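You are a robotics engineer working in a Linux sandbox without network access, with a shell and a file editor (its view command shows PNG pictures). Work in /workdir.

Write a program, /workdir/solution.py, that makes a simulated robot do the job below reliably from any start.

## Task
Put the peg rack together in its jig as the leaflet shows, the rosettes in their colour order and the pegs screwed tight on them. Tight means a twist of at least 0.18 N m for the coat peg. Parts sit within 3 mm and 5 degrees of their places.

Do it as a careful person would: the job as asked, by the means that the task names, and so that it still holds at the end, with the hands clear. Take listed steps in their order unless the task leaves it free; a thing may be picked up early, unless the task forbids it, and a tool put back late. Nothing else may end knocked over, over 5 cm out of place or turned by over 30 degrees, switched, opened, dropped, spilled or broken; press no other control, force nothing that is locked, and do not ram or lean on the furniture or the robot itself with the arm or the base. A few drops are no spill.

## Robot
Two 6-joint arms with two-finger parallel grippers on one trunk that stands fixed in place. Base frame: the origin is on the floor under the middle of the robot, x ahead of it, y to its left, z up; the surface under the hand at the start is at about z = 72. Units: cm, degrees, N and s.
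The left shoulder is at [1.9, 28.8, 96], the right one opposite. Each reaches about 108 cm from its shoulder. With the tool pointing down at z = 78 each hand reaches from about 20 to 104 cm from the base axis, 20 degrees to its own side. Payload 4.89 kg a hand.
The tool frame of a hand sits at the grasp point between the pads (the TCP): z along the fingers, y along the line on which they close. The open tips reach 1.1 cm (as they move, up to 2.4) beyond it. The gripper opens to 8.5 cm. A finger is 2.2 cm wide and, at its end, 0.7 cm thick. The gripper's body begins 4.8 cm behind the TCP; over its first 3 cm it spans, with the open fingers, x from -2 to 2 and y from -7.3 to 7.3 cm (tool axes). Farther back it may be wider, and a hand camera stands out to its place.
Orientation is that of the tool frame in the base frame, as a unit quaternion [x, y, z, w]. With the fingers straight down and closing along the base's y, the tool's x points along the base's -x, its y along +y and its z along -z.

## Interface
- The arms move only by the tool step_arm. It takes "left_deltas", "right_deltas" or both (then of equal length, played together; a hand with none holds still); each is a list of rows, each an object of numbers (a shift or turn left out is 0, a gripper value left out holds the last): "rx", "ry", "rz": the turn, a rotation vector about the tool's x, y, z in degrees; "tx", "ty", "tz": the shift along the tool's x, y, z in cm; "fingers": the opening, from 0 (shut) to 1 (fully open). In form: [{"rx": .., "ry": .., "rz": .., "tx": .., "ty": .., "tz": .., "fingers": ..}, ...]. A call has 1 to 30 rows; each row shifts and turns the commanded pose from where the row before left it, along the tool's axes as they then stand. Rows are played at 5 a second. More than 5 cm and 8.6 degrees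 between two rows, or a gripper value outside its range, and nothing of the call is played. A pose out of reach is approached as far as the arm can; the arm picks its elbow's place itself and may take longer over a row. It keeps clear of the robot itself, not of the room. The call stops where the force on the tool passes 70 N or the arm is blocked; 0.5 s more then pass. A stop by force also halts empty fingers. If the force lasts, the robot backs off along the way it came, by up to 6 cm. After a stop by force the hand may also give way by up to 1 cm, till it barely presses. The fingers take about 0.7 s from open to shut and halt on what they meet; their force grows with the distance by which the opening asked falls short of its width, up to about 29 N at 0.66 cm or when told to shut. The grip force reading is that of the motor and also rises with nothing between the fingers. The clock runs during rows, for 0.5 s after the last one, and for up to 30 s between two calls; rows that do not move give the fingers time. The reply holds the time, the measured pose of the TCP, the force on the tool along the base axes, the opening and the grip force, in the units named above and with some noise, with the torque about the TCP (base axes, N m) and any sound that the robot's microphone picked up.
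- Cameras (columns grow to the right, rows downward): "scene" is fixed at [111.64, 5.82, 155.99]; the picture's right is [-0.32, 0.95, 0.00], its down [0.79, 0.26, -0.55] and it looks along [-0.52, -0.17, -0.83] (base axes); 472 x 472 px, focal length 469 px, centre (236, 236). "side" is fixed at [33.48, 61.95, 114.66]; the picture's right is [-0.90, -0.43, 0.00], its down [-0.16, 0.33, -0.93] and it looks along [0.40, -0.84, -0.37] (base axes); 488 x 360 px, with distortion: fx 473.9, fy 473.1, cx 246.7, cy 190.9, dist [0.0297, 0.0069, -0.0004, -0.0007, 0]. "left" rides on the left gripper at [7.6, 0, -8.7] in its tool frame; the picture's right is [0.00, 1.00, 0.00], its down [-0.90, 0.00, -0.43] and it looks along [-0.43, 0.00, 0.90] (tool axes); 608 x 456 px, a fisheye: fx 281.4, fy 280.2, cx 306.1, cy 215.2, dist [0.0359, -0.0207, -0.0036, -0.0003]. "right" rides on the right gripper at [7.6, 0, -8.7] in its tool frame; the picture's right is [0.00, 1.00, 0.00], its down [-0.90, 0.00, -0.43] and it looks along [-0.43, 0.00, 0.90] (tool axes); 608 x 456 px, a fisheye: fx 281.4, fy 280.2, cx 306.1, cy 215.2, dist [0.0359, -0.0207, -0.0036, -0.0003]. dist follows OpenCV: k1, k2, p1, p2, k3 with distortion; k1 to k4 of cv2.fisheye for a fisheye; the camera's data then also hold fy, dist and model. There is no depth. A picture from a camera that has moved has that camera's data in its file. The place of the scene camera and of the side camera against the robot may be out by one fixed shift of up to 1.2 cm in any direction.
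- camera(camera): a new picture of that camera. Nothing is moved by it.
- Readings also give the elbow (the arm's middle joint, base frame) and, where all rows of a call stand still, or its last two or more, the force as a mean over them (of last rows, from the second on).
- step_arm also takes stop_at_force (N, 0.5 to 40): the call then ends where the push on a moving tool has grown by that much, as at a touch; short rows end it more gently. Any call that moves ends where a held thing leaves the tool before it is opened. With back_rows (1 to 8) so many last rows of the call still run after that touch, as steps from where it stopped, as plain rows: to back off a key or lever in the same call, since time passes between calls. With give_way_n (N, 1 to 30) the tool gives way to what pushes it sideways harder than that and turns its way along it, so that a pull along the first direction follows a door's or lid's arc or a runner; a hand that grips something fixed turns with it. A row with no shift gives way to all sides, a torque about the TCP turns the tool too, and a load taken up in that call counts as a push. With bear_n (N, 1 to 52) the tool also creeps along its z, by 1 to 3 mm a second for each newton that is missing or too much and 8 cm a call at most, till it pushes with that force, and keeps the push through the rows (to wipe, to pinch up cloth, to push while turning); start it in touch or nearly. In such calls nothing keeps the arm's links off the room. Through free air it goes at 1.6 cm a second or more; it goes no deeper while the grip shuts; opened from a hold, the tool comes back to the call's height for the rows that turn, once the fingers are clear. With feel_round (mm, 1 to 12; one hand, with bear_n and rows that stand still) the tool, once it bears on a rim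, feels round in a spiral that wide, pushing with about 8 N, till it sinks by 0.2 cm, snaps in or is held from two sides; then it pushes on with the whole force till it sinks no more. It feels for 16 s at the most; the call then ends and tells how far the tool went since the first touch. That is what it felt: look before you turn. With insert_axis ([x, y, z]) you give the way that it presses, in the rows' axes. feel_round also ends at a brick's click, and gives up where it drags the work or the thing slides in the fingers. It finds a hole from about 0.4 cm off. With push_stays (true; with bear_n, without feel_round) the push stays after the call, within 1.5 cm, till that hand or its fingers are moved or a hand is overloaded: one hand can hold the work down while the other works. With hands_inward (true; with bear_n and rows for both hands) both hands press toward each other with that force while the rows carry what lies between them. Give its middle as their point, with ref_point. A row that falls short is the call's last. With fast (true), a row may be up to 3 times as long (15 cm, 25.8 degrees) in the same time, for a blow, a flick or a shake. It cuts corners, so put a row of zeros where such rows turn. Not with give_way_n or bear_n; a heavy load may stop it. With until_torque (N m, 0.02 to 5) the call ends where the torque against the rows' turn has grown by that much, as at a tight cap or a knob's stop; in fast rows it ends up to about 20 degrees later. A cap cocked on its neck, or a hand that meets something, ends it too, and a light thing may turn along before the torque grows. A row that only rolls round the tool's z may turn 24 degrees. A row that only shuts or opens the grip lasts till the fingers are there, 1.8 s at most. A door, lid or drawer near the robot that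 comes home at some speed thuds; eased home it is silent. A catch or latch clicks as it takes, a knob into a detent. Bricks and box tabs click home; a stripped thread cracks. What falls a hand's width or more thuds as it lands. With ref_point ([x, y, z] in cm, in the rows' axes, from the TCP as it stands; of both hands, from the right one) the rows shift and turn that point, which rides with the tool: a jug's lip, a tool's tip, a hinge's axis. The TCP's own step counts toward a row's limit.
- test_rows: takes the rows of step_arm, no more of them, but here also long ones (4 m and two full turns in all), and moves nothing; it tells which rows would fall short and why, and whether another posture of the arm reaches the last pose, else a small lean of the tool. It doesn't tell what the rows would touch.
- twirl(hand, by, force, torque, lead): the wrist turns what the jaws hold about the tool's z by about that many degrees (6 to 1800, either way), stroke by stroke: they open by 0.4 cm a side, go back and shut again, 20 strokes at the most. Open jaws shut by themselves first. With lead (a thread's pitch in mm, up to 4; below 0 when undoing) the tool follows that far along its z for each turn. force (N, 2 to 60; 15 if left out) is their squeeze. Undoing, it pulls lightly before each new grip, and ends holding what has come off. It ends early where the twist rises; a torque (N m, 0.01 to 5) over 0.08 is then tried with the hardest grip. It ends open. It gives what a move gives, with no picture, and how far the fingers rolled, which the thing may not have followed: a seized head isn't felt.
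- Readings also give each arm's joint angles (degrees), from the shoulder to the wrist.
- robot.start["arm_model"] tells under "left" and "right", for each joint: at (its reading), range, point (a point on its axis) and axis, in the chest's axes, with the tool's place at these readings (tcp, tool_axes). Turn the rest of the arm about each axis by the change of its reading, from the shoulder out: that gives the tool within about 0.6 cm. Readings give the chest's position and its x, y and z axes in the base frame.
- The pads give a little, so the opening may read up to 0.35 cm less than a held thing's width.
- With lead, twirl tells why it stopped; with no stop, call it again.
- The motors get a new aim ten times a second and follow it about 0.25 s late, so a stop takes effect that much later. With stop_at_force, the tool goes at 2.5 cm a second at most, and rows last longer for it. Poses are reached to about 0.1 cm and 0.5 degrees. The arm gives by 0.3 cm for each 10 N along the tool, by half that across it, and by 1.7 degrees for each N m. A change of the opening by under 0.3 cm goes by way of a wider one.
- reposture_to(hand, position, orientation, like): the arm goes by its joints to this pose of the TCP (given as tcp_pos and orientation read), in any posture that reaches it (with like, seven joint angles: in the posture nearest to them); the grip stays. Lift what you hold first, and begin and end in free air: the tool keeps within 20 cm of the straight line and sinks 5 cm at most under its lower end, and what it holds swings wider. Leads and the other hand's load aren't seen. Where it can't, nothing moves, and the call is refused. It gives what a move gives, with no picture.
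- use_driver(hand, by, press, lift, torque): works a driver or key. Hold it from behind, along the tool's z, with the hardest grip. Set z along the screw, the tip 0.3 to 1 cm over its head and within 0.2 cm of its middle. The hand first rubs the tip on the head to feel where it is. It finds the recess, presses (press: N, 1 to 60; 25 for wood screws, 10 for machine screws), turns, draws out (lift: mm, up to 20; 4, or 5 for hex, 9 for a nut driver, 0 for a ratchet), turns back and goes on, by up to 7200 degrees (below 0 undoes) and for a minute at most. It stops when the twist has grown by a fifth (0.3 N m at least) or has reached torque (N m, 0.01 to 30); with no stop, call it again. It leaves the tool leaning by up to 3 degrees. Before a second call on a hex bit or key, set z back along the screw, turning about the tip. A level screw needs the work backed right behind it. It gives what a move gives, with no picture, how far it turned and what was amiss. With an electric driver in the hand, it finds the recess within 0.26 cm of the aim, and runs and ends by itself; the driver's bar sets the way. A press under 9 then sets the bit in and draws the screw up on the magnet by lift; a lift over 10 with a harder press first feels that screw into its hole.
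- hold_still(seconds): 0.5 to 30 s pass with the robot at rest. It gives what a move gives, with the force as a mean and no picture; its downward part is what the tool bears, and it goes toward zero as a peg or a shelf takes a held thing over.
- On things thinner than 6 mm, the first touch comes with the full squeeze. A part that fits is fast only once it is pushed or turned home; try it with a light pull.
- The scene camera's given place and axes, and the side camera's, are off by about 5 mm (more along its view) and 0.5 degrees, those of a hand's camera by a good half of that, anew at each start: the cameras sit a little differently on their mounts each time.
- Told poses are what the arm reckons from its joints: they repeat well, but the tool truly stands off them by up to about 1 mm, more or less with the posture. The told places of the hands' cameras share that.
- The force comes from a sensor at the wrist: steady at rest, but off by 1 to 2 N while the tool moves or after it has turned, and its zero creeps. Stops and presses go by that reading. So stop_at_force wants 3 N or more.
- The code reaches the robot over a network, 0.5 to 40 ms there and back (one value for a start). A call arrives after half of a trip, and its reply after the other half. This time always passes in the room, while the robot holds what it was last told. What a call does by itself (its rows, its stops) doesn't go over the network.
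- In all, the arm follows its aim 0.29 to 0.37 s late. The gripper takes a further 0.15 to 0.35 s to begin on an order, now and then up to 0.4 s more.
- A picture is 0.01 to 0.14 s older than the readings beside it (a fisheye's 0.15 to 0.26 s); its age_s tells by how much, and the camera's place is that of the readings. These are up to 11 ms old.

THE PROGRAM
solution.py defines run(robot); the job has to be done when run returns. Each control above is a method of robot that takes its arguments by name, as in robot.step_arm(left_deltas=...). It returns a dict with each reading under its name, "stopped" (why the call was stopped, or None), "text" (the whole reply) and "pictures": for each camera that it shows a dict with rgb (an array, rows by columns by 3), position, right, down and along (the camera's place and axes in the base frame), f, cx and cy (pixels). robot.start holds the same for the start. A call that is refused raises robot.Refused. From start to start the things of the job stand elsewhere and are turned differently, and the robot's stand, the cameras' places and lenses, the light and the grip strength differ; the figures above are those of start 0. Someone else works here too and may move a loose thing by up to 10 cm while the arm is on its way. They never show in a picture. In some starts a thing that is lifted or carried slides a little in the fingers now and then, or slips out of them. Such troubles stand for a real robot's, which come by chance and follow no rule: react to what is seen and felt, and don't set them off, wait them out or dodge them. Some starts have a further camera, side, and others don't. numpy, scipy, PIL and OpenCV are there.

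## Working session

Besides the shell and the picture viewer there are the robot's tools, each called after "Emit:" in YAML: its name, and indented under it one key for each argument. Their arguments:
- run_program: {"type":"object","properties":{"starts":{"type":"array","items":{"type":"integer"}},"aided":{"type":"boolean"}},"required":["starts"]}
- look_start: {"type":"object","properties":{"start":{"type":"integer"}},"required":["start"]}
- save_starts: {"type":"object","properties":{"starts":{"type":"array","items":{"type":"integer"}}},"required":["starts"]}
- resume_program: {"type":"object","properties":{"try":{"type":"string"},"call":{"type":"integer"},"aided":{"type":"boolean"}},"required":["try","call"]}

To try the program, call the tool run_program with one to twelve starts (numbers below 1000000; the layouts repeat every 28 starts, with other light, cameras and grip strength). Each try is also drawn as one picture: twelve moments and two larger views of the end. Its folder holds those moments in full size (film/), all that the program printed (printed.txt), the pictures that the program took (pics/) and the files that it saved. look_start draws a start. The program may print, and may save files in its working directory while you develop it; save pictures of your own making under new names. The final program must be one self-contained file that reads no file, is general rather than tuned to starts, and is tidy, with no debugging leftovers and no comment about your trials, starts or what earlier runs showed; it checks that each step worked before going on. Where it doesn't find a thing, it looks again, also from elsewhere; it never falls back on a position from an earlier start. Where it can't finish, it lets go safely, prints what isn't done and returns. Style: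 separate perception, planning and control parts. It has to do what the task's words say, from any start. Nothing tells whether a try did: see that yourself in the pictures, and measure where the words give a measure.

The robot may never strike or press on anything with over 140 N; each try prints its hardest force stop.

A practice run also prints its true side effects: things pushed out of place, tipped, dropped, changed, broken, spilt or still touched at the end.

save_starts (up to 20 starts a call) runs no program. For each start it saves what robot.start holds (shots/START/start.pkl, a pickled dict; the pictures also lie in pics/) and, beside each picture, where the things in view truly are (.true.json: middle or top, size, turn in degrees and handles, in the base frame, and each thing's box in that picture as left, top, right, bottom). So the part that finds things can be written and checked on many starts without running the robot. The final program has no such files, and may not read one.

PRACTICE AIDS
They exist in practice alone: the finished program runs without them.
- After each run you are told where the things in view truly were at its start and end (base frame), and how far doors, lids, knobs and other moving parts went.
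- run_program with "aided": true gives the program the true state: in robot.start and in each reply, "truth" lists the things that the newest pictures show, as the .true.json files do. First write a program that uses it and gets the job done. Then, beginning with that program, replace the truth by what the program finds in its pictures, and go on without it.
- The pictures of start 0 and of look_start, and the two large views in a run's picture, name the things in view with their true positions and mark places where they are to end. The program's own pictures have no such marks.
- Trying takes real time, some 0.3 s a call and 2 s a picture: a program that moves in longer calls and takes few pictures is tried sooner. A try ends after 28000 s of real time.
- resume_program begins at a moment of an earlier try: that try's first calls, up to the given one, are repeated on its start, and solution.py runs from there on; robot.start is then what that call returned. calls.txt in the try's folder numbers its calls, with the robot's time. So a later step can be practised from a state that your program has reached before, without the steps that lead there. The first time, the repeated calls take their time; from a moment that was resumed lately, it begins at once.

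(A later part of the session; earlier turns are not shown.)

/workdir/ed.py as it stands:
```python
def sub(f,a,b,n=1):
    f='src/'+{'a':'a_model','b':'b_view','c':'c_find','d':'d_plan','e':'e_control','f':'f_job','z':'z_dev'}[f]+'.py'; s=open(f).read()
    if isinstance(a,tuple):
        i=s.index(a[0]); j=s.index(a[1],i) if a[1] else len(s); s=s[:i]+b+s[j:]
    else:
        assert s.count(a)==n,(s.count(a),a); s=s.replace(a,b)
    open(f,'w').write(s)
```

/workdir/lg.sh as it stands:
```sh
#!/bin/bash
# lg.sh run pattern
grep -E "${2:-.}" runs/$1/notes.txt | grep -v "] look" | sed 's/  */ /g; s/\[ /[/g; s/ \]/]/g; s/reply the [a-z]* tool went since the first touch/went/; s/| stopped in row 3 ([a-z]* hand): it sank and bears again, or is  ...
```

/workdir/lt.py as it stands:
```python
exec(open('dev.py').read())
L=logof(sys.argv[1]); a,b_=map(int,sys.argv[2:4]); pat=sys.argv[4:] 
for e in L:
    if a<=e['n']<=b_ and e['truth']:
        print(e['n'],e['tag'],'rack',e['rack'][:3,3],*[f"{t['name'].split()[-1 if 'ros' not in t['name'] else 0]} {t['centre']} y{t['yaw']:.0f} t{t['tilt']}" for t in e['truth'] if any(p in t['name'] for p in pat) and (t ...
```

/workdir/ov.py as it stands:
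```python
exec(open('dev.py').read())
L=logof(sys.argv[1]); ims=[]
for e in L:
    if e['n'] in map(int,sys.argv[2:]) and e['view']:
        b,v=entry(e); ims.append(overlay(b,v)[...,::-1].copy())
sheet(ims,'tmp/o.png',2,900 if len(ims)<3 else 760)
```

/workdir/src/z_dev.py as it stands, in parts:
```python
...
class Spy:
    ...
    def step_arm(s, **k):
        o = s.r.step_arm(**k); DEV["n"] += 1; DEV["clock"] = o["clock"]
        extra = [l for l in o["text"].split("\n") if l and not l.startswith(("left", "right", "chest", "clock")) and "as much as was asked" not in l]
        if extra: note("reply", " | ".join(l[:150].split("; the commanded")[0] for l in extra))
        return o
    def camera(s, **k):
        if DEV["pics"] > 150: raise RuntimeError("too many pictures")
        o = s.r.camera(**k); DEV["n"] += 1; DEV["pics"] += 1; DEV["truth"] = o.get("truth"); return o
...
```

Emit:
run_program:
  starts: [29,31,35,50,37,52,48,41]
  aided: true

```text
start 29: the program ran to its end; ended at 687 s after 341 calls; force stops 0; side effects: none; picture: runs/012_start29/film.png
truly, at the start (base frame, cm): red rosette middle [79.5, 34.0, 74.3], turned -90.0 degrees; yellow rosette middle [67.5, 34.0, 74.3], turned -90.0 degrees; green rosette middle [85.5, 34.0, 74.3], turned -90.0 degrees; blue rosette middle [73.5, 34.0, 74.3], turned -90.0 degrees; shelf bracket middle [66.5, 16.0, 76.5], turned -90.0 degrees; shelf bracket middle [66.5, 7.0, 76.5], turned -90.0 degrees; shelf bracket middle [66.5, -2.0, 76.5], turned -90.0 degrees; rack shelf middle [88.3, 7.0, 77.1], turned -90.0 degrees; coat peg middle [86.1, -15.9, 75.7], turned -2.0 degrees; coat peg middle [77.4, -19.6, 75.7], turned -64.0 degrees; coat peg middle [65.1, -11.0, 75.7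], turned 5.0 degrees; coat peg middle [98.5, -15.6, 74.8], turned -84.0 degrees; sanding block middle [90.0, 46.5, 73.5], turned -2.0 degrees; small scrubbing brush middle [89.5, 54.3, 73.7], turned 2.0 degrees; sponge middle [89.5, 62.2, 73.6]
truly, at the end (base frame, cm): red rosette middle [75.7, 20.6, 75.1], turned -90.0 degrees; yellow rosette middle [75.7, 12.6, 75.1], turned -92.0 degrees; green rosette middle [75.6, 1.6, 75.1], turned -75.0 degrees; blue rosette middle [75.6, -6.4, 75.1], turned -104.0 degrees; shelf bracket middle [79.7, 25.1, 76.9], turned 0.0 degrees; shelf bracket middle [79.7, 7.1, 76.9], turned 0.0 degrees; shelf bracket middle [79.7, -10.9, 76.9], turned 0.0 degrees; rack shelf middle [82.6, 7.0, 77.5], turned -90.0 degrees; coat peg middle [75.7, 1.6, 78.3], turned -65.0 degrees; coat peg middle [75.7, 12.6, 78.3], turned -82.0 degrees; coat peg middle [75.7, 20.6, 78.3], turned -43.0 degrees; coat peg middle [75.7, -6.4, 78.3], turned -113.0 degrees; sanding block middle [90.0, 46.5, 73.5], turned -2.0 degrees; small scrubbing brush middle [89.5, 54.3, 73.7], turned 2.0 degrees; tin of wax middle [90.5, -43.0, 74.0], turned -90.0 degrees; rack back middle [78.5, 7.1, 74.7], turned -90.0 degrees
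A peg is screwed on with 0.30 N m.
A peg is screwed on with 0.30 N m.
A peg is screwed on with 0.30 N m.
Trouble: the peg does not show in the fingers as it should.
A peg is screwed on with 0.30 N m.
The rack is assembled.
cpu 76 clock 687.0 pics 77

start 31: the program ran to its end; ended at 766 s after 398 calls; force stops 0; side effects: none; picture: runs/012_start31/film.png
truly, at the start (base frame, cm): red rosette middle [84.5, 29.0, 74.3], turned -90.0 degrees; yellow rosette middle [72.5, 29.0, 74.3], turned -90.0 degrees; green rosette middle [90.5, 29.0, 74.3], turned -90.0 degrees; blue rosette middle [78.5, 29.0, 74.3], turned -90.0 degrees; shelf bracket middle [71.5, 11.0, 76.5], turned -90.0 degrees; shelf bracket middle [71.5, 2.0, 76.5], turned -90.0 degrees; shelf bracket middle [71.5, -7.0, 76.5], turned -90.0 degrees; rack shelf middle [93.3, 2.0, 77.1], turned -90.0 degrees; coat peg middle [73.8, -18.3, 75.7], turned 55.0 degrees; coat peg middle [84.4, -30.9, 74.8], turned -131.0 degrees; coat peg middle [90.6, -26.9, 75.7], turned 60.0 degrees; coat peg middle [91.1, -36.0, 74.8], turned 67.0 degrees
truly, at the end (base frame, cm): red rosette middle [80.8, 15.4, 75.1], turned -90.0 degrees; yellow rosette middle [80.8, 7.5, 75.1], turned -88.0 degrees; green rosette middle [80.8, -3.6, 75.1], turned -75.0 degrees; blue rosette middle [80.9, -11.5, 75.1], turned -91.0 degrees; shelf bracket middle [84.8, 20.0, 76.9], turned 0.0 degrees; shelf bracket middle [84.8, 1.9, 76.9], turned 0.0 degrees; shelf bracket middle [84.8, -16.1, 76.9], turned 0.0 degrees; rack shelf middle [89.4, 2.0, 78.9], turned -90.0 degrees; coat peg middle [80.8, 15.5, 78.3], turned 37.0 degrees; coat peg middle [80.8, -3.5, 78.3], turned -136.0 degrees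; coat peg middle [80.8, 7.5, 78.3], turned 53.0 degrees; coat peg middle [80.8, -11.5, 78.3], turned 60.0 degrees; sanding block middle [95.0, 41.5, 73.5], turned -2.0 degrees; small scrubbing brush middle [94.5, 49.3, 73.7], turned 2.0 degrees; tin of wax middle [95.5, -48.0, 74.0], turned -90.0 degrees; rack back middle [83.6, 2.0, 74.7], turned -90.0 degrees
truly, parts that move: mist button slides from 0 (shut) to 5 (open) mm: -0 at the start, -0 to -0 on the way, -0 at the end
Trouble: the blue rosette has slid too far in the fingers.
A peg is screwed on with 0.30 N m.
A peg is screwed on with 0.24 N m.
A peg is screwed on with 0.21 N m.
A peg is screwed on with 0.19 N m.
Trouble: the shelf has slid too far in the fingers.
Giving up: the shelf could not be found.
Not done: shelf.
cpu 93 clock 765.5 pics 114

start 35: the program ran to its end; ended at 663 s after 313 calls; force stops 0; side effects: none; picture: runs/012_start35/film.png
truly, at the start (base frame, cm): red rosette middle [84.5, 34.0, 74.3], turned -90.0 degrees; yellow rosette middle [72.5, 34.0, 74.3], turned -90.0 degrees; green rosette middle [90.5, 34.0, 74.3], turned -90.0 degrees; blue rosette middle [78.5, 34.0, 74.3], turned -90.0 degrees; shelf bracket middle [71.5, 16.0, 76.5], turned -90.0 degrees; shelf bracket middle [71.5, 7.0, 76.5], turned -90.0 degrees; shelf bracket middle [71.5, -2.0, 76.5], turned -90.0 degrees; rack shelf middle [93.3, 7.0, 77.1], turned -90.0 degrees; coat peg middle [72.7, -12.9, 75.7], turned -164.0 degrees; coat peg middle [87.8, -15.8, 75.7], turned -175.0 degrees; coat peg middle [81.9, -19.9, 75.7], turned 46.0 degrees; coat peg middle [89.5, -22.1, 75.7], turned -151.0 degrees; rack jig middle [81.5, 7.0, 73.3], turned -90.0 degrees; rack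 back middle [83.5, 7.0, 74.7], turned -90.0 degrees
truly, at the end (base frame, cm): red rosette middle [80.8, 20.6, 75.1], turned -91.0 degrees; yellow rosette middle [80.8, 12.6, 75.1], turned -90.0 degrees; green rosette middle [80.8, 1.6, 75.1], turned -75.0 degrees; blue rosette middle [80.8, -6.4, 75.1], turned -91.0 degrees; shelf bracket middle [84.8, 25.1, 76.9], turned 0.0 degrees; shelf bracket middle [84.8, 7.1, 76.9], turned 0.0 degrees; shelf bracket middle [84.7, -10.9, 76.9], turned -1.0 degrees; rack shelf middle [87.8, 7.1, 77.5], turned -90.0 degrees; coat peg middle [80.8, 20.6, 78.3], turned -178.0 degrees; coat peg middle [80.8, 1.6, 78.3], turned 173.0 degrees; coat peg middle [80.8, 12.6, 78.3], turned 30.0 degrees; coat peg middle [80.8, -6.4, 78.3], turned -164.0 degrees; sanding block middle [95.0, 46.5, 73.5], turned -2.0 degrees; small scrubbing brush middle [94.5, 54.3, 73.7], turned 2.0 degrees; rack back middle [83.6, 7.1, 74.7], turned -90.0 degrees; tin of wax middle [95.5, -43.0, 74.0], turned -90.0 degrees
truly, parts that move: mist button slides from 0 (shut) to 5 (open) mm: -0 at the start, -0 to -0 on the way, -0 at the end
A peg is screwed on with 0.30 N m.
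A peg is screwed on with 0.30 N m.
A peg is screwed on with 0.30 N m.
A peg is screwed on with 0.30 N m.
The rack is assembled.
cpu 84 clock 662.6 pics 71

start 50: the program ran to its end; ended at 641 s after 303 calls; force stops 0; side effects: none; picture: runs/012_start50/film.png
truly, at the start (base frame, cm): red rosette middle [64.5, 34.0, 74.3], turned -90.0 degrees; yellow rosette middle [52.5, 34.0, 74.3], turned -90.0 degrees; green rosette middle [70.5, 34.0, 74.3], turned -90.0 degrees; blue rosette middle [58.5, 34.0, 74.3], turned -90.0 degrees; shelf bracket middle [51.5, 16.0, 76.5], turned -90.0 degrees; shelf bracket middle [51.5, 7.0, 76.5], turned -90.0 degrees; shelf bracket middle [51.5, -2.0, 76.5], turned -90.0 degrees; rack shelf middle [73.3, 7.0, 77.1], turned -90.0 degrees; coat peg middle [50.9, -15.4, 75.7], turned 76.0 degrees; coat peg middle [53.5, -20.9, 75.7], turned 38.0 degrees; coat peg middle [65.7, -23.6, 75.7], turned -32.0 degrees; coat peg middle [79.2, -11.7, 74.8], turned -2.0 degrees; sanding block middle [75.0, 46.5, 73.5], turned -2.0 degrees; rack back middle [63.5, 7.0, 74.7], turned -90.0 degrees; rack jig middle [61.5, 7.0, 73.3], turned -90.0 degrees; rack leaflet middle [89.4, 17.7, 86.2], turned -89.0 degrees
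truly, at the end (base frame, cm): red rosette middle [60.8, 20.6, 75.1], turned -93.0 degrees; yellow rosette middle [60.8, 12.6, 75.1], turned -91.0 degrees; green rosette middle [60.8, 1.5, 75.1], turned -75.0 degrees; blue rosette middle [60.8, -6.4, 75.1], turned -90.0 degrees; shelf bracket middle [64.8, 25.0, 76.9], turned 0.0 degrees; shelf bracket middle [64.8, 7.0, 76.9], turned 0.0 degrees; shelf bracket middle [64.8, -11.0, 76.9], turned 0.0 degrees; rack shelf middle [67.8, 7.1, 77.5], turned -90.0 degrees; coat peg middle [60.8, 20.5, 78.3], turned 61.0 degrees; coat peg middle [60.8, 1.5, 78.3], turned 23.0 degrees; coat peg middle [60.8, -6.5, 78.3], turned -48.0 degrees; coat peg middle [60.8, 12.5, 78.3], turned -15.0 degrees; sanding block middle [75.0, 46.5, 73.5], turned -2.0 degrees; small scrubbing brush middle [74.5, 54.3, 73.7], turned 2.0 degrees; tin of wax middle [75.5, -43.0, 74.0], turned -90.0 degrees; rack back middle [63.6, 7.0, 74.7], turned -90.0 degrees
A peg is screwed on with 0.24 N m.
A peg is screwed on with 0.30 N m.
A peg is screwed on with 0.30 N m.
A peg is screwed on with 0.24 N m.
The rack is assembled.
cpu 65 clock 641.0 pics 67

start 37: the program ran to its end; ended at 651 s after 309 calls; force stops 0; side effects: none; picture: runs/012_start37/film.png
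truly, at the start (base frame, cm): red rosette middle [74.5, 29.0, 74.3], turned -90.0 degrees; yellow rosette middle [62.5, 29.0, 74.3], turned -90.0 degrees; green rosette middle [80.5, 29.0, 74.3], turned -90.0 degrees; blue rosette middle [68.5, 29.0, 74.3], turned -90.0 degrees; shelf bracket middle [61.5, 11.0, 76.5], turned -90.0 degrees; shelf bracket middle [61.5, 2.0, 76.5], turned -90.0 degrees; shelf bracket middle [61.5, -7.0, 76.5], turned -90.0 degrees; rack shelf middle [83.3, 2.0, 77.1], turned -90.0 degrees; coat peg middle [61.8, -32.9, 73.2], turned 6.0 degrees; coat peg middle [64.0, -15.9, 75.7], turned 10.0 degrees; coat peg middle [80.8, -21.6, 75.7], turned -180.0 degrees; coat peg middle [91.8, -22.1, 74.8], turned -19.0 degrees; sanding block middle [85.0, 41.5, 73.5], turned -2.0 degrees; small scrubbing brush middle [84.5, 49.3, 73.7], turned 2.0 degrees; sponge middle [84.5, 57.2, 73.6]; rack back middle [73.5, 2.0, 74.7], turned -90.0 degrees
truly, at the end (base frame, cm): red rosette middle [70.7, 15.6, 75.1], turned -92.0 degrees; yellow rosette middle [70.7, 7.7, 75.1], turned -92.0 degrees; green rosette middle [70.7, -3.4, 75.1], turned -75.0 degrees; blue rosette middle [70.8, -11.4, 75.1], turned -89.0 degrees; shelf bracket middle [74.7, 20.1, 76.9], turned 0.0 degrees; shelf bracket middle [74.7, -15.9, 76.9], turned 0.0 degrees; shelf bracket middle [74.7, 2.1, 76.9], turned 0.0 degrees; rack shelf middle [77.7, 2.2, 77.5], turned -90.0 degrees; coat peg middle [70.7, -11.4, 78.3], turned 85.0 degrees; coat peg middle [70.7, 15.6, 78.3], turned 22.0 degrees; coat peg middle [70.7, 7.6, 78.3], turned 134.0 degrees; coat peg middle [70.7, -3.4, 78.3], turned -33.0 degrees; sanding block middle [85.0, 41.5, 73.5], turned -2.0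 degrees; small scrubbing brush middle [84.5, 49.3, 73.7], turned 2.0 degrees; rack back middle [73.5, 2.1, 74.7], turned -90.0 degrees; tin of wax middle [85.5, -48.0, 74.0], turned -90.0 degrees
A peg is screwed on with 0.30 N m.
A peg is screwed on with 0.30 N m.
A peg is screwed on with 0.30 N m.
A peg is screwed on with 0.30 N m.
The rack is assembled.
cpu 80 clock 650.7 pics 71

start 52: the program ran to its end; ended at 735 s after 343 calls; force stops 0; side effects: none; picture: runs/012_start52/film.png
truly, at the start (base frame, cm): red rosette middle [84.5, 24.0, 74.3], turned -90.0 degrees; yellow rosette middle [72.5, 24.0, 74.3], turned -90.0 degrees; green rosette middle [90.5, 24.0, 74.3], turned -90.0 degrees; blue rosette middle [78.5, 24.0, 74.3], turned -90.0 degrees; shelf bracket middle [71.5, 6.0, 76.5], turned -90.0 degrees; shelf bracket middle [71.5, -3.0, 76.5], turned -90.0 degrees; shelf bracket middle [71.5, -12.0, 76.5], turned -90.0 degrees; rack shelf middle [93.3, -3.0, 77.1], turned -90.0 degrees; coat peg middle [73.4, -33.9, 75.7], turned -54.0 degrees; coat peg middle [83.6, -36.0, 74.8], turned 111.0 degrees; coat peg middle [73.0, -26.8, 75.7], turned 177.0 degrees; coat peg middle [92.6, -30.9, 75.7], turned -45.0 degrees; rack back middle [83.5, -3.0, 74.7], turned -90.0 degrees; rack jig middle [81.5, -3.0, 73.3], turned -90.0 degrees
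truly, at the end (base frame, cm): red rosette middle [80.8, 10.4, 75.1], turned -90.0 degrees; yellow rosette middle [80.8, 2.5, 75.1], turned -91.0 degrees; green rosette middle [80.8, -8.5, 75.1], turned -76.0 degrees; blue rosette middle [80.8, -16.6, 75.1], turned -92.0 degrees; shelf bracket middle [84.7, 14.9, 76.9], turned 0.0 degrees; shelf bracket middle [84.7, -3.0, 76.9], turned 0.0 degrees; shelf bracket middle [84.7, -21.1, 76.9], turned 0.0 degrees; rack shelf middle [87.7, -3.1, 77.5], turned -90.0 degrees; coat peg middle [80.7, -8.6, 78.3], turned -66.0 degrees; coat peg middle [80.7, -16.6, 78.3], turned 97.0 degrees; coat peg middle [80.8, 10.4, 78.3], turned 165.0 degrees; coat peg middle [80.8, 2.4, 78.3], turned -59.0 degrees; sanding block middle [95.0, 36.5, 73.5], turned -2.0 degrees; small scrubbing brush middle [94.5, 44.3, 73.7], turned 2.0 degrees; tin of wax middle [95.5, -53.0, 74.0], turned -90.0 degrees; rack back middle [83.5, -3.1, 74.7], turned -90.0 degrees
A peg is screwed on with 0.24 N m.
A peg is screwed on with 0.21 N m.
A peg is screwed on with 0.24 N m.
A peg is screwed on with 0.24 N m.
The rack is assembled.
cpu 105 clock 734.7 pics 75

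start 48: the program ran to its end; ended at 771 s after 368 calls; force stops 0; side effects: none; picture: runs/012_start48/film.png
truly, at the start (base frame, cm): red rosette middle [84.5, 19.0, 74.3], turned -90.0 degrees; yellow rosette middle [72.5, 19.0, 74.3], turned -90.0 degrees; green rosette middle [90.5, 19.0, 74.3], turned -90.0 degrees; blue rosette middle [78.5, 19.0, 74.3], turned -90.0 degrees; shelf bracket middle [71.5, 1.0, 76.5], turned -90.0 degrees; shelf bracket middle [71.5, -8.0, 76.5], turned -90.0 degrees; shelf bracket middle [71.5, -17.0, 76.5], turned -90.0 degrees; rack shelf middle [93.3, -8.0, 77.1], turned -90.0 degrees; coat peg middle [72.2, -31.6, 75.7], turned -132.0 degrees; coat peg middle [88.6, -42.8, 73.2], turned -144.0 degrees; coat peg middle [70.5, -25.5, 75.7], turned 26.0 degrees; coat peg middle [90.5, -35.0, 75.7], turned -90.0 degrees; rack jig middle [81.5, -8.0, 73.3], turned -90.0 degrees; rack back middle [83.5, -8.0, 74.7], turned -90.0 degrees
truly, at the end (base frame, cm): red rosette middle [80.7, 5.5, 75.1], turned -90.0 degrees; yellow rosette middle [80.8, -2.5, 75.1], turned -89.0 degrees; green rosette middle [80.7, -13.5, 75.1], turned -73.0 degrees; blue rosette middle [80.8, -21.5, 75.1], turned -91.0 degrees; shelf bracket middle [84.7, 10.0, 76.9], turned 0.0 degrees; shelf bracket middle [84.7, -26.0, 76.9], turned 0.0 degrees; shelf bracket middle [84.7, -8.0, 76.9], turned 0.0 degrees; rack shelf middle [87.7, -8.0, 77.5], turned -90.0 degrees; coat peg middle [80.7, -2.5, 78.3], turned -147.0 degrees; coat peg middle [80.7, -21.5, 78.3], turned 98.0 degrees; coat peg middle [80.8, 5.5, 78.3], turned -21.0 degrees; coat peg middle [80.7, -13.5, 78.3], turned -114.0 degrees; sanding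 block middle [95.0, 31.5, 73.5], turned -2.0 degrees; small scrubbing brush middle [94.5, 39.3, 73.7], turned 2.0 degrees; tin of wax middle [95.5, -58.0, 74.0], turned -90.0 degrees; rack back middle [83.5, -8.0, 74.7], turned -90.0 degrees
Trouble: the blue rosette has slid too far in the fingers.
A peg is screwed on with 0.24 N m.
A peg is screwed on with 0.24 N m.
A peg is screwed on with 0.24 N m.
A peg is screwed on with 0.24 N m.
The rack is assembled.
cpu 106 clock 770.9 pics 83

start 41: the program ran to its end; ended at 885 s after 452 calls; force stops 0; side effects: none; picture: runs/012_start41/film.png
truly, at the start (base frame, cm): red rosette middle [84.5, 24.0, 74.3], turned -90.0 degrees; yellow rosette middle [72.5, 24.0, 74.3], turned -90.0 degrees; green rosette middle [90.5, 24.0, 74.3], turned -90.0 degrees; blue rosette middle [78.5, 24.0, 74.3], turned -90.0 degrees; shelf bracket middle [71.5, 6.0, 76.5], turned -90.0 degrees; shelf bracket middle [71.5, -3.0, 76.5], turned -90.0 degrees; shelf bracket middle [71.5, -12.0, 76.5], turned -90.0 degrees; rack shelf middle [93.3, -3.0, 77.1], turned -90.0 degrees; coat peg middle [71.3, -33.4, 75.7], turned -14.0 degrees; coat peg middle [72.8, -25.3, 75.7], turned 80.0 degrees; coat peg middle [95.6, -37.9, 73.2], turned 1.0 degrees; coat peg middle [94.0, -27.4, 75.7], turned 143.0 degrees; sanding block middle [95.0, 36.5, 73.5], turned -2.0 degrees; small scrubbing brush middle [94.5, 44.3, 73.7], turned 2.0 degrees; sponge middle [94.5, 52.2, 73.6]; rack jig middle [81.5, -3.0, 73.3], turned -90.0 degrees
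truly, at the end (base frame, cm): red rosette middle [80.8, 10.5, 75.1], turned -91.0 degrees; yellow rosette middle [80.8, 2.5, 75.1], turned -89.0 degrees; green rosette middle [80.8, -8.5, 75.1], turned -74.0 degrees; blue rosette middle [80.8, -16.5, 75.1], turned -91.0 degrees; shelf bracket middle [84.8, 15.0, 76.9], turned 0.0 degrees; shelf bracket middle [84.8, -21.0, 76.9], turned 0.0 degrees; shelf bracket middle [84.8, -3.0, 76.9], turned 0.0 degrees; rack shelf middle [89.4, -3.0, 78.9], turned -90.0 degrees; coat peg middle [80.7, 2.5, 78.3], turned -27.0 degrees; coat peg middle [80.8, 10.5, 78.3], turned 64.0 degrees; coat peg middle [80.7, -16.5, 78.3], turned 137.0 degrees; coat peg middle [80.7, -8.5, 78.3], turned 174.0 degrees; sanding block middle [95.0, 36.5, 73.5], turned -2.0 degrees; small scrubbing brush middle [94.5, 44.3, 73.7], turned 2.0 degrees; tin of wax middle [95.5, -53.0, 74.0], turned -90.0 degrees; rack back middle [83.5, -3.0, 74.7], turned -90.0 degrees
truly, parts that move: spray cleaner trigger turns from 0 (shut) to 20 (open) degrees: -0 at the start, -0 to -0 on the way, -0 at the end
A peg is screwed on with 0.30 N m.
A peg is screwed on with 0.30 N m.
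A peg is screwed on with 0.30 N m.
Trouble: there is no way to take hold of a peg.
Trouble: there is no way to take hold of a peg.
Trouble: there is no way to take hold of a peg.
Trouble: there is no way to take hold of a peg.
Trouble: there is no way to take hold of a peg.
Trouble: there is no way to take hold of a peg.
A peg is screwed on with 0.30 N m.
Trouble: the shelf has slid too far in the fingers.
Giving up: the shelf could not be found.
Not done: shelf.
cpu 181 clock 885.1 pics 138
```

```bash
cd /workdir
for s in 31 48 41 29; do echo == $s; ./lg.sh 012_start$s | grep -B4 -A1 "trouble the" | grep -v relook | head -14; done; ./lg.sh 012_start41 "find peg|transfer peg" | tail -12
```

```text
== 31
[22 p11 75s] ==== transfer blue rosette 5.71 left False [-4.99 27.03 1.15 0 0 0.65] [1.5 -3. 1.95 0 0 -0.]
[28 p12 98s] gripped blue rosette 3.6 [-0.02 0.05 0 0.12 -0.34 0.05]
[33 p14 106s] held blue rosette 0.43 [0.08 0.01 -0.09 -0.13 -0.68 -0.] | tb [-0.03 0 0.05] tilt 1
[33 p14 106s] trouble the blue rosette has slid too far in the fingers
[44 p17 122s] find blue rosette 0.64 [1.51 -3.13 0.4] 0.0
--
[317 p68 672s] ==== transfer shelf 4.69 left True [9.82 4.58 5.61 -28.19 28.19 86.76] [4.2 4.59 6.01 -28.19 28.19 86.76]
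[323 p69 688s] gripped shelf 0.86 [-0.05 0 0.05 -0.28 0.33 -0.1]
[328 p71 692s] held shelf 0.39 [-0.03 0.03 -0.06 0.03 -0.14 -0.06] | tb [-0.06 -0.04 0.07] tilt 0
[328 p71 692s] trouble the shelf has slid too far in the fingers
[337 p74 706s] find shelf 0.02 [9.8 0.29 -1.8 0 0. -0.]
== 48
[22 p11 75s] ==== transfer blue rosette 5.73 left False [-5. 26.99 1.15 0 0 1.09] [1.5 9.5 1.95 0 0 0.]
[28 p12 97s] gripped blue rosette 3.58 [-0.02 -0.01 0.02 0.11 0.12 0.22]
[33 p14 104s] held blue rosette 0.43 [0.14 0.03 -0.13 -0.08 -1.03 -0.] | tb [-0.1 -0.01 0.03] tilt 1
[33 p14 104s] trouble the blue rosette has slid too far in the fingers
[44 p17 118s] find blue rosette 0.65 [1.46 9.57 0.4] 0.0
== 41
[207 p50 459s] seat touch True 0.03
[224 p50 508s] regrip 2.76 24.8
[225 p50 512s] TQ8
[225 p50 512s] tighten 0.3 True 121.8 -0.2
[227 p51 514s] trouble there is no way to take hold of a peg
[234 p54 531s] find peg 0.59 [12.01 -34.82 -1.45] 84.64
[234 p54 531s] trouble there is no way to take hold of a peg
[241 p57 548s] find peg 0.53 [11.95 -34.83 -1.3] 94.56
[241 p57 548s] trouble there is no way to take hold of a peg
[248 p60 560s] find peg 0.53 [11.94 -34.81 -1.3] 94.13
[248 p60 560s] trouble there is no way to take hold of a peg
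[255 p63 572s] find peg 0.59 [12. -34.79 -1.48] 84.61
[255 p63 572s] trouble there is no way to take hold of a peg
[262 p66 588s] find peg 0.53 [11.92 -34.83 -1.26] 95.23
== 29
[217 p48 450s] gripped peg 2.76 [-0.03 0.01 -0.01 0.23 -0.34 0.11]
[222 p50 455s] held peg 0.03 [-0.04 0.02 0.03 0.01 0.09 0.] | tb [-0.18 0.01 3.4] tilt 3
[222 p50 455s] held peg 0.06 [-0.58 0 0.17 -0.03 -0.79 -0.] | tb [-0.18 0.01 3.4] tilt 3
[222 p50 455s] held peg 0.11 [-0.61 0.01 -0.66 -0.06 -12.36 -0.01] | tb [-0.18 0.01 3.4] tilt 3
[222 p50 455s] trouble the peg does not show in the fingers as it should
[235 p53 475s] find peg 0.49 [1.4 -14.22 2.8] 0.0
[113 p35 234s] ==== transfer peg 4.11 right False [-10.66 -22.25 3.85 0 0 1.76] [-8.5 -10. 3.85 0 0 0.]
[128 p39 282s] ==== transfer peg 0.84 left True [-8.46 -10.05 3.85 0 0 0.] [-2.8 13.5 6.45 0 0 0.]
[161 p43 363s] ==== transfer peg 0.99 right True [-12.14 -30.33 3.85 0 0 -1.85] [-2.8 5.5 6.45 0 0 0.]
[194 p47 440s] ==== transfer peg 1.14 right True [10.55 -24.31 3.85 0 0 -45.1] [-2.8 -5.5 6.45 0 0 -0.]
[234 p54 531s] find peg 0.59 [12.01 -34.82 -1.45] 84.64
[241 p57 548s] find peg 0.53 [11.95 -34.83 -1.3] 94.56
[248 p60 560s] find peg 0.53 [11.94 -34.81 -1.3] 94.13
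[255 p63 572s] find peg 0.59 [12. -34.79 -1.48] 84.61
[262 p66 588s] find peg 0.53 [11.92 -34.83 -1.26] 95.23
[269 p69 600s] find peg 0.52 [11.92 -34.8 -1.3] 70.07
[269 p69 600s] ==== transfer peg 7.5 right False [12.32 -36.49 0.33 0.06 -0.05 103.32] [-7.53 -24.81 3.19 36.47 63.17 -52.08]
[286 p73 638s] ==== transfer peg 0.03 right True [-8.02 -24.03 3.85 0 0 -5.24] [-2.8 -13.5 6.45 0 0 0.]
```

```bash
cd /workdir && for s in 31 52 35; do echo == $s; ./lg.sh 012_start$s "tighten|regrip|reply" | grep -v "went" | sed 's/^\[[^]]*\] //; s/tighten //' | paste -sd'|' | cut -c1-1200; done; echo; cat runs/012*/notes.txt | grep reply | sed 's/^\[[^]]*\] //; s/[-0-9.]//g; s/left\|right//g' | sort | uniq -c
```

```text
== 31
regrip 2.77 32.1|TQ3|0.3 True -106.5 0.02|TQ13|TQ13|TQ14|TQ13|TQ13|regrip 2.77 32.2|0.3 False 144.8 -0.19|regrip 2.77 32.3|TQ12|0.24 True 132.2 -0.13|TQ13|TQ13|TQ13|TQ13|TQ12|regrip 2.77 31.8|0.3 False 144.9 -0.19|regrip 2.77 31.7|0.24 False 144.6 0.07|regrip 2.77 31.9|TQ8|0.21 True 122.3 -0.1|TQ12|TQ12|TQ13|TQ13|TQ13|regrip 2.77 31.6|0.3 False 144.7 -0.21|regrip 2.77 31.7|0.24 False 145.0 0.06|regrip 2.77 32.3|0.21 False 144.8 0.12|regrip 2.77 31.3|TQ4|0.19 True 109.4 -0.16
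== 52
regrip 2.75 24.3|0.3 False -144.7 0.2|regrip 2.73 23.6|TQ9|0.24 True -124.0 -0.17|regrip 2.75 24.6|0.3 False 144.5 0.63|regrip 2.75 23.4|0.24 False 144.6 0.15|regrip 2.75 24.1|TQ4|0.21 True 108.6 -0.22|regrip 2.75 23.5|0.3 False 144.7 0.58|regrip 2.75 23.9|TQ4|0.24 True 110.4 -0.22|regrip 2.75 23.5|0.3 False 144.7 0.6|regrip 2.75 24.0|TQ3|0.24 True 103.3 -0.13
== 35
regrip 2.75 27.8|TQ4|0.3 True -109.9 -0.24|regrip 2.75 27.9|TQ5|0.3 True -111.9 -0.25|TQ14|TQ10|regrip 2.75 28.0|TQ11|0.3 True 125.4 -0.44|TQ14|TQ14|TQ10|regrip 2.75 28.2|TQ6|0.3 True 112.7 -0.45

     56 reply stopped in row  ( hand): the torque grew by the amount asked
      2 reply the  tool went since the first touch: [, , ]
     14 reply the  tool went since the first touch: [, , ] | stopped in row  ( hand): it sank and bears again, or is held from two sides
```

```bash
cd /workdir && ./lg.sh 012_start31 "transfer peg|regrip|held peg|seat" | sed -n '12,22p'; grep -E "^\[2(1[7-9]|2[0-3]) " runs/012_start29/notes.txt | cut -c1-150; sed -n 217,223p runs/012_start29/calls.txt; python3 ov.py 012_start29 221 222
```

```text
[163 p44 327s] seat borne [-0.02 0.05 -0.02 -0.23 -0.05 -0.15]
[180 p44 381s] regrip 2.77 32.2
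[183 p44 389s] regrip 2.77 32.3
[186 p45 395s] ==== transfer peg 0.54 right True [0.8 -32.85 2.95 0 0 -0.64] [-2.8 -5.5 6.45 0 0 -0.]
[197 p48 413s] held peg 0.32 [0.05 0.04 0.09 -0.25 -0.55 0.01] | tb [-0.01 0.04 -0.1] tilt 1
[199 p48 416s] seat touch True 0.01
[216 p48 471s] regrip 2.77 31.8
[219 p48 479s] regrip 2.77 31.7
[222 p48 486s] regrip 2.77 31.9
[225 p49 492s] ==== transfer peg 0.38 right True [7.55 -37.95 2.95 0 0. -0.03] [-2.8 -13.5 6.45 0 0 -0.]
[236 p52 508s] held peg 0.37 [-0.06 0 0.05 -0.07 -0.28 0.01] | tb [-0.02 -0.03 0.05] tilt 0
[217 p48 450s] gripped peg 2.76 [-0.03  0.01 -0.01  0.23 -0.34  0.11]
[221 p49 455s] look right 0.67 [-0.01 -0.09 -0.  ]
[222 p50 455s] look left 0.47 [ 0.05 -0.06  0.1 ]
[222 p50 455s] held peg 0.03 [-0.04  0.02  0.03  0.01  0.09  0.  ] | true-believed [-0.18  0.01  3.4 ] tilt 3
[222 p50 455s] held peg 0.06 [-0.58  0.    0.17 -0.03 -0.79 -0.  ] | true-believed [-0.18  0.01  3.4 ] tilt 3
[222 p50 455s] held peg 0.11 [ -0.61   0.01  -0.66  -0.06 -12.36  -0.01] | true-believed [-0.18  0.01  3.4 ] tilt 3
[222 p50 455s] trouble the peg does not show in the fingers as it should
217 450.2 s step_arm
218 451.4 s step_arm
219 453.5 s step_arm
220 454.9 s step_arm
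221 455.0 s camera
222 455.1 s camera
223 456.5 s step_arm
```

View /workdir/tmp/o.png

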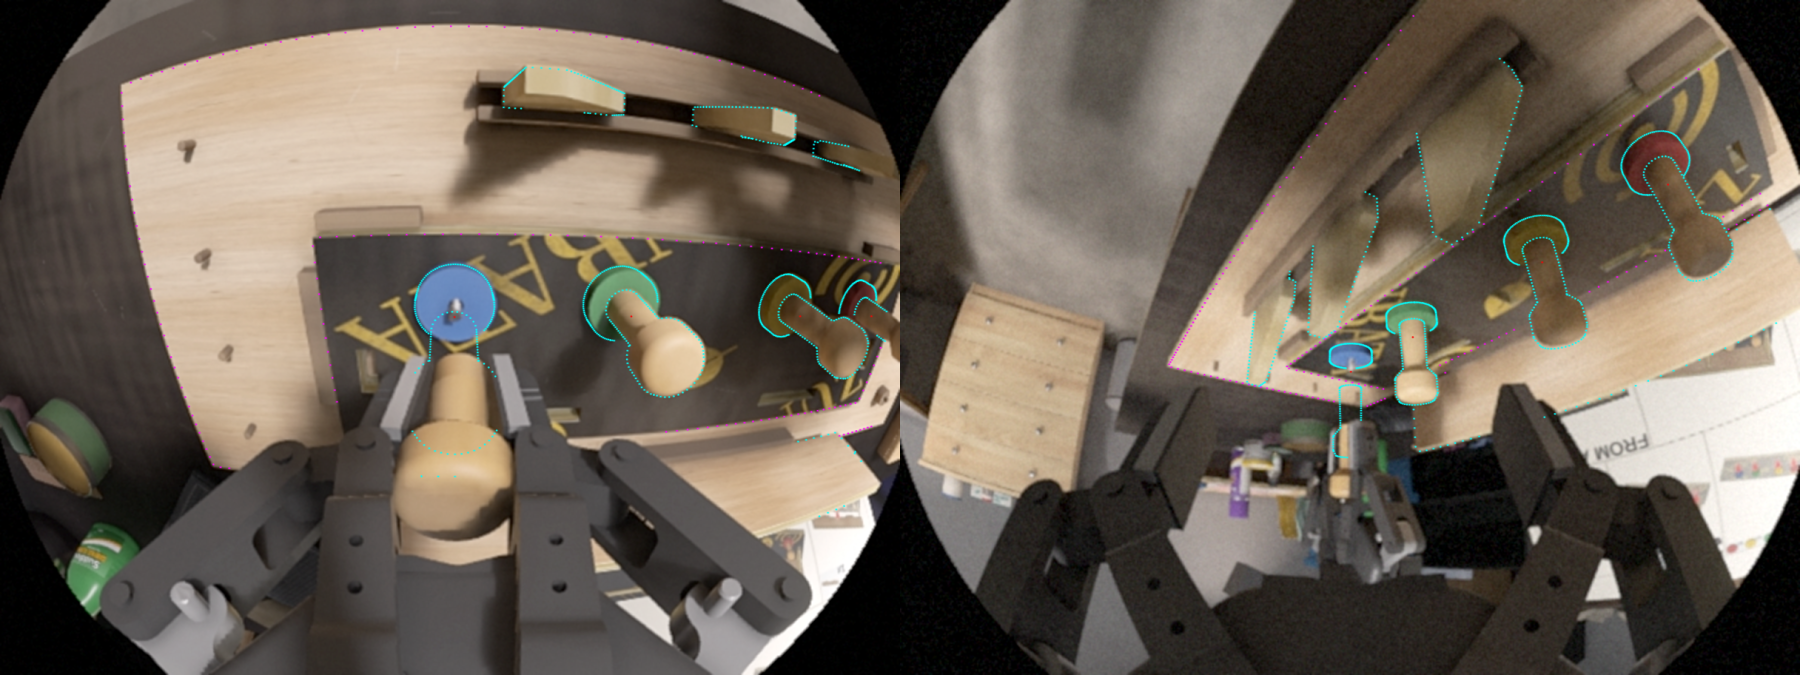

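```bash
cd /workdir && grep -E "^\[(19[0-9]|20[0-9]|21[0-7]) " runs/012_start29/notes.txt | sed 's/  */ /g' | cut -c1-150; sed -n 208,216p runs/012_start29/calls.txt | paste -sd' '; python3 lt.py 012_start29 205 222 peg | cut -c1-250
```

```text
[193 p42 412s] regrip 2.76 38.6
[194 p42 414s] reply stopped in row 5 (right hand): the torque grew by the amount asked
[194 p42 414s] tighten 0.3 True 111.8 -0.19
[196 p43 417s] look right 0.59 [-0.01 -0.09 0.03]
[196 p43 417s] ==== transfer peg 4.34 right False [ 19.6 -22.59 2.89 2.42 -19.9 13.72] [ 3.66 -24. 3.79 -0. -20. 0. ]
[199 p44 424s] look right 0.82 [-0.01 -0. 0.01]
[199 p44 424s] relook peg 0.59 [-0.03 0. -0. -0. -0. -0. ] | true-believed [ 0.06 -0.19 0. ] tilt 0
[202 p44 430s] gripped peg 2.76 [-0.03 0.05 -0.03 -0.16 -0.34 0.24]
[206 p45 436s] look right 0.65 [-0.03 -0.09 -0.02]
[207 p46 436s] look left 0.51 [-0.04 -0.16 0.03]
[207 p46 436s] held peg 0.3 [-0.02 -0.01 0.01 0.3 0.5 -0.06] | true-believed [ 0.05 0.01 -0.03] tilt 1
[211 p47 441s] look right 0.66 [-0.03 -0.07 -0.01]
[211 p47 441s] set down 0.42 [0.01 0.01 0. 0. 0. 0. ]
[211 p47 441s] ==== transfer peg 0.05 right True [ 4.01 -23.99 3.85 0. -0. 0. ] [ -2.8 -13.5 6.45 0. -0. 0. ]
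[214 p48 445s] look right 0.58 [ 0.02 -0.07 0.02]
[214 p48 445s] relook peg 0.38 [0.02 0.04 0. 0. 0. 0. ] | true-believed [ 0.08 -0.01 0. ] tilt 0
[217 p48 450s] gripped peg 2.76 [-0.03 0.01 -0.01 0.23 -0.34 0.11]
208 437.0 s step_arm 209 438.9 s step_arm 210 441.4 s step_arm 211 441.4 s camera 212 443.4 s step_arm 213 445.0 s step_arm 214 445.0 s camera 215 446.2 s step_arm 216 448.2 s step_arm
206 look rack [78.56  7.01 74.68] peg [75.7, 1.6, 78.3] y-65 t0 peg [75.7, 12.6, 78.3] y-82 t0 peg [75.7, 20.6, 78.3] y-43 t0 peg [82.6, -17.1, 77.3] y-97 t1
207 look rack [78.56  7.01 74.68] peg [75.7, 1.6, 78.3] y-65 t0 peg [75.7, 12.6, 78.3] y-82 t0 peg [75.7, 20.6, 78.3] y-43 t0 peg [82.6, -17.1, 77.3] y-97 t1
211 look rack [78.56  7.01 74.68] peg [75.7, 1.6, 78.3] y-65 t0 peg [75.7, 12.6, 78.3] y-82 t0 peg [75.7, 20.6, 78.3] y-43 t0
214 look rack [78.56  7.01 74.68] peg [75.7, 1.6, 78.3] y-65 t0 peg [75.7, 12.6, 78.3] y-82 t0 peg [75.7, 20.6, 78.3] y-43 t0
221 look rack [78.56  7.01 74.68] peg [75.7, 1.6, 78.3] y-65 t0 peg [75.7, 12.6, 78.3] y-82 t0 peg [75.7, 20.6, 78.3] y-43 t0 peg [75.5, -6.4, 84.2] y-99 t3
222 look rack [78.56  7.01 74.68] peg [75.7, 1.6, 78.3] y-65 t0 peg [75.7, 12.6, 78.3] y-82 t0 peg [75.7, 20.6, 78.3] y-43 t0 peg [75.5, -6.4, 84.2] y-99 t3
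222 trouble rack [78.56  7.01 74.68] peg [75.7, 1.6, 78.3] y-65 t0 peg [75.7, 12.6, 78.3] y-82 t0 peg [75.7, 20.6, 78.3] y-43 t0 peg [75.5, -6.4, 84.2] y-99 t3
```

```bash
cd /workdir && cat > solution.py <<'E'
import numpy as np
def run(robot):
    H='right'; S={}
    def go(rows,**k): S['o']=robot.step_arm(**{H+'_deltas':rows},**k); return S['o']
    o=S['o']=robot.start; 
    def r(k): return S['o'][H+'_'+k]
    def yaw():
        tcp=np.array(r('tcp_pos'))
        T=robot.camera(camera='right')['truth']
        t=min((t for t in T if t['name']=='coat peg'),key=lambda t:np.linalg.norm(np.array(t['centre'])[:2]-tcp[:2]))
        return t['yaw'],t['tilt'],np.round(t['centre']-tcp,2).tolist()
    def roll(to,step=24):
        by=to-r('joint angles')[-1]; n=int(abs(by)//step)+1; return [{'rz':by/n}]*n
    OPEN={'fingers':.48}
    if r('tcp_pos')[2]<79.5:
        print(r('grip_width'),yaw())
        go([{'tz':-1.167}]*3); print(r('grip_width'),r('tcp_pos'),yaw())
        go([{'tx':1.36,'ty':2.1,'tz':-.34}]*5+[{}]*2); print(r('grip_width'),r('tcp_pos'),yaw())
        for i in range(3): go([{}]*4); print(r('grip_width'),r('tcp_pos'),yaw())
        return
    print('after run-down',r('moment'),r('contact_force'),yaw())
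    go([OPEN]); print('open',r('moment'),r('contact_force'))
    for to in (100,40,-20,-80,-20,40,100):
        go(roll(to)); print(to,r('moment'),r('contact_force'))
    def trial(name,j,dz=0,step=3,by=54,**k):
        go([OPEN]+roll(j+24)+[{'tz':dz},{},{'fingers':0},{'rz':-12},{'rz':-12}]); m0=r('moment')[2]
        go(roll(j+by,step),**k); m1=r('moment')[2]; f=r('contact_force'); w=r('grip_width')
        go([OPEN]); print(name,m0,m1,r('moment')[2],w,np.round(np.array(f)-r('contact_force'),1),yaw()); go([{'tz':-dz}])
    trial('j100',76); trial('j0',-24); trial('j45',20); trial('higher',-24,-.7); trial('lower',-24,.6)
    trial('fast',-24,step=12,by=120); trial('long',-100,step=8,by=220); trial('give',-24,give_way_n=2)
    for tq in (.22,.3):
        o=robot.twirl(hand=H,by=60,force=60,torque=tq,lead=1)
        print(tq,o['stopped'],yaw())
E
```

```text
(no output)
```

Emit:
resume_program:
  try: "012_start31"
  call: 214
  aided: true

```text
start 31: the program ran to its end; ended at 583 s after 53 calls; force stops 0; side effects: none; picture: runs/013_start31/film.png
truly, at the start (base frame, cm): red rosette middle [84.5, 29.0, 74.3], turned -90.0 degrees; yellow rosette middle [72.5, 29.0, 74.3], turned -90.0 degrees; green rosette middle [90.5, 29.0, 74.3], turned -90.0 degrees; blue rosette middle [78.5, 29.0, 74.3], turned -90.0 degrees; shelf bracket middle [71.5, 11.0, 76.5], turned -90.0 degrees; shelf bracket middle [71.5, 2.0, 76.5], turned -90.0 degrees; shelf bracket middle [71.5, -7.0, 76.5], turned -90.0 degrees; rack shelf middle [93.3, 2.0, 77.1], turned -90.0 degrees; coat peg middle [73.8, -18.3, 75.7], turned 55.0 degrees; coat peg middle [84.4, -30.9, 74.8], turned -131.0 degrees; coat peg middle [90.6, -26.9, 75.7], turned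 60.0 degrees; coat peg middle [91.1, -36.0, 74.8], turned 67.0 degrees
truly, at the end (base frame, cm): red rosette middle [80.8, 15.4, 75.1], turned -90.0 degrees; yellow rosette middle [80.8, 7.5, 75.1], turned -88.0 degrees; green rosette middle [80.8, -3.6, 75.1], turned -75.0 degrees; blue rosette middle [80.8, -11.5, 75.1], turned -91.0 degrees; shelf bracket middle [71.5, 11.0, 76.5], turned -90.0 degrees; shelf bracket middle [71.5, 2.0, 76.5], turned -90.0 degrees; shelf bracket middle [71.5, -7.0, 76.5], turned -90.0 degrees; rack shelf middle [93.3, 2.0, 77.1], turned -90.0 degrees; coat peg middle [80.8, 15.5, 78.3], turned 37.0 degrees; coat peg middle [80.7, -3.5, 78.3], turned -150.0 degrees; coat peg middle [80.7, 7.5, 78.3], turned 52.0 degrees; coat peg middle [91.1, -36.0, 74.8], turned 67.0 degrees; rack back middle [83.5, 1.9, 74.7], turned -90.0 degrees; rack jig middle [81.5, 2.0, 73.3], turned -90.0 degrees; rack leaflet middle [106.5, 14.9, 86.2], turned -86.0 degrees; sanding block middle [95.0, 41.5, 73.5], turned -2.0 degrees
truly, parts that move: mist button slides from 0 (shut) to 5 (open) mm: -0 at the start, -0 to -0 on the way, -0 at the end
after run-down [-0.38, -1.58, 0.24] [-11.4, 2.6, 4.8] (-25.0, 0, [0.04, -0.01, -2.73])
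open [-0.46, -1.59, 0.26] [-10.6, 3.0, 4.8]
100 [-0.45, -1.66, 0.27] [-11.0, 2.9, 4.7]
40 [-0.32, -1.16, 0.2] [-7.8, 2.1, 3.5]
-20 [-0.18, -0.65, 0.12] [-4.4, 1.2, 1.7]
-80 [-0.01, -0.18, 0.05] [-1.3, 0.2, 0.6]
-20 [-0.2, -0.67, 0.11] [-4.5, 1.3, 2.1]
40 [-0.33, -1.22, 0.19] [-8.2, 2.1, 2.9]
100 [-0.45, -1.65, 0.28] [-11.0, 2.9, 4.7]
j100 0.22 0.32 0.28 2.77 [ 0.4 -0.2  0. ] (-55.0, 0, [0.05, -0.01, -2.76])
j0 0.08 0.21 0.18 2.77 [0.  0.  0.2] (-85.0, 0, [0.06, -0.01, -2.74])
j45 0.15 0.28 0.25 2.77 [0.4 0.1 0.4] (-115.0, 0, [0.05, -0.02, -2.75])
higher 0.08 0.45 0.19 2.77 [ 0.6  0.3 -0.1] (-144.0, 0, [0.06, -0.02, -3.46])
lower 0.06 0.48 0.18 2.77 [ 0.4 -0.3 -0.2] (-155.0, 0, [-0.03, -0.03, -2.15])
fast 0.01 0.72 0.29 2.77 [-3.5 -3.5  0.5] (-156.0, 0, [0.0, 0.02, -2.77])
long -0.17 0.67 0.29 2.77 [-3.2 -1.5 -0.2] (-157.0, 0, [-0.06, 0.0, -2.73])
give -0.01 0.37 0.08 2.77 [ 0.1 -1.   0.4] (-155.0, 0, [0.0, 0.0, -2.77])
0.22 the twist at the wrist rose to the torque asked for (-150.0, 0, [0.01, -0.01, -2.77])
0.3 the twist at the wrist rose to the torque asked for (-150.0, 0, [0.01, -0.01, -2.77])
```

Emit:
resume_program:
  try: "012_start29"
  call: 217
  aided: true

```text
start 29: the program ran to its end; ended at 458 s after 11 calls; force stops 0; side effects: pr peg3 is still touched; picture: runs/014_start29/film.png
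truly, at the start (base frame, cm): red rosette middle [79.5, 34.0, 74.3], turned -90.0 degrees; yellow rosette middle [67.5, 34.0, 74.3], turned -90.0 degrees; green rosette middle [85.5, 34.0, 74.3], turned -90.0 degrees; blue rosette middle [73.5, 34.0, 74.3], turned -90.0 degrees; shelf bracket middle [66.5, 16.0, 76.5], turned -90.0 degrees; shelf bracket middle [66.5, 7.0, 76.5], turned -90.0 degrees; shelf bracket middle [66.5, -2.0, 76.5], turned -90.0 degrees; rack shelf middle [88.3, 7.0, 77.1], turned -90.0 degrees; coat peg middle [86.1, -15.9, 75.7], turned -2.0 degrees; coat peg middle [77.4, -19.6, 75.7], turned -64.0 degrees; coat peg middle [65.1, -11.0, 75.7], turned 5.0 degrees; coat peg middle [98.5, -15.6, 74.8], turned -84.0 degrees; sanding block middle [90.0, 46.5, 73.5], turned -2.0 degrees; small scrubbing brush middle [89.5, 54.3, 73.7], turned 2.0 degrees; sponge middle [89.5, 62.2, 73.6]
truly, at the end (base frame, cm): red rosette middle [75.7, 20.6, 75.1], turned -90.0 degrees; yellow rosette middle [75.7, 12.6, 75.1], turned -91.0 degrees; green rosette middle [75.7, 1.6, 75.1], turned -75.0 degrees; blue rosette middle [75.7, -6.4, 75.1], turned -104.0 degrees; shelf bracket middle [66.5, 16.0, 76.5], turned -90.0 degrees; shelf bracket middle [66.5, 7.0, 76.5], turned -90.0 degrees; shelf bracket middle [66.5, -2.0, 76.5], turned -90.0 degrees; rack shelf middle [88.3, 7.0, 77.1], turned -90.0 degrees; coat peg middle [75.7, 1.6, 78.3], turned -65.0 degrees; coat peg middle [75.7, 12.6, 78.3], turned -82.0 degrees; coat peg middle [75.7, 20.6, 78.3], turned -43.0 degrees; coat peg middle [75.7, -6.4, 80.3], turned -99.0 degrees; rack back middle [78.5, 7.1, 74.7], turned -90.0 degrees; rack jig middle [76.5, 7.0, 73.3], turned -90.0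 degrees; rack leaflet middle [100.4, 14.2, 86.2], turned -92.0 degrees; polishing cloth middle [105.4, -23.9, 72.1], its own corners [[91.6, -28.0, 72.1], [92.0, -28.2, 72.3], [108.2, -10.3, 72.3], [108.0, -10.2, 72.1]], 52% lying open
2.76 (-97.0, 1, [-0.03, -0.03, -2.86])
2.76 [82.58, -16.85, 82.08] (-99.0, 0, [-0.08, -0.05, -3.38])
2.76 [75.76, -6.36, 83.7] (-99.0, 0, [-0.06, -0.04, -3.4])
2.76 [75.77, -6.37, 83.69] (-99.0, 0, [-0.07, -0.03, -3.39])
2.76 [75.77, -6.37, 83.69] (-99.0, 0, [-0.07, -0.03, -3.39])
2.76 [75.77, -6.37, 83.69] (-99.0, 0, [-0.07, -0.03, -3.39])
```

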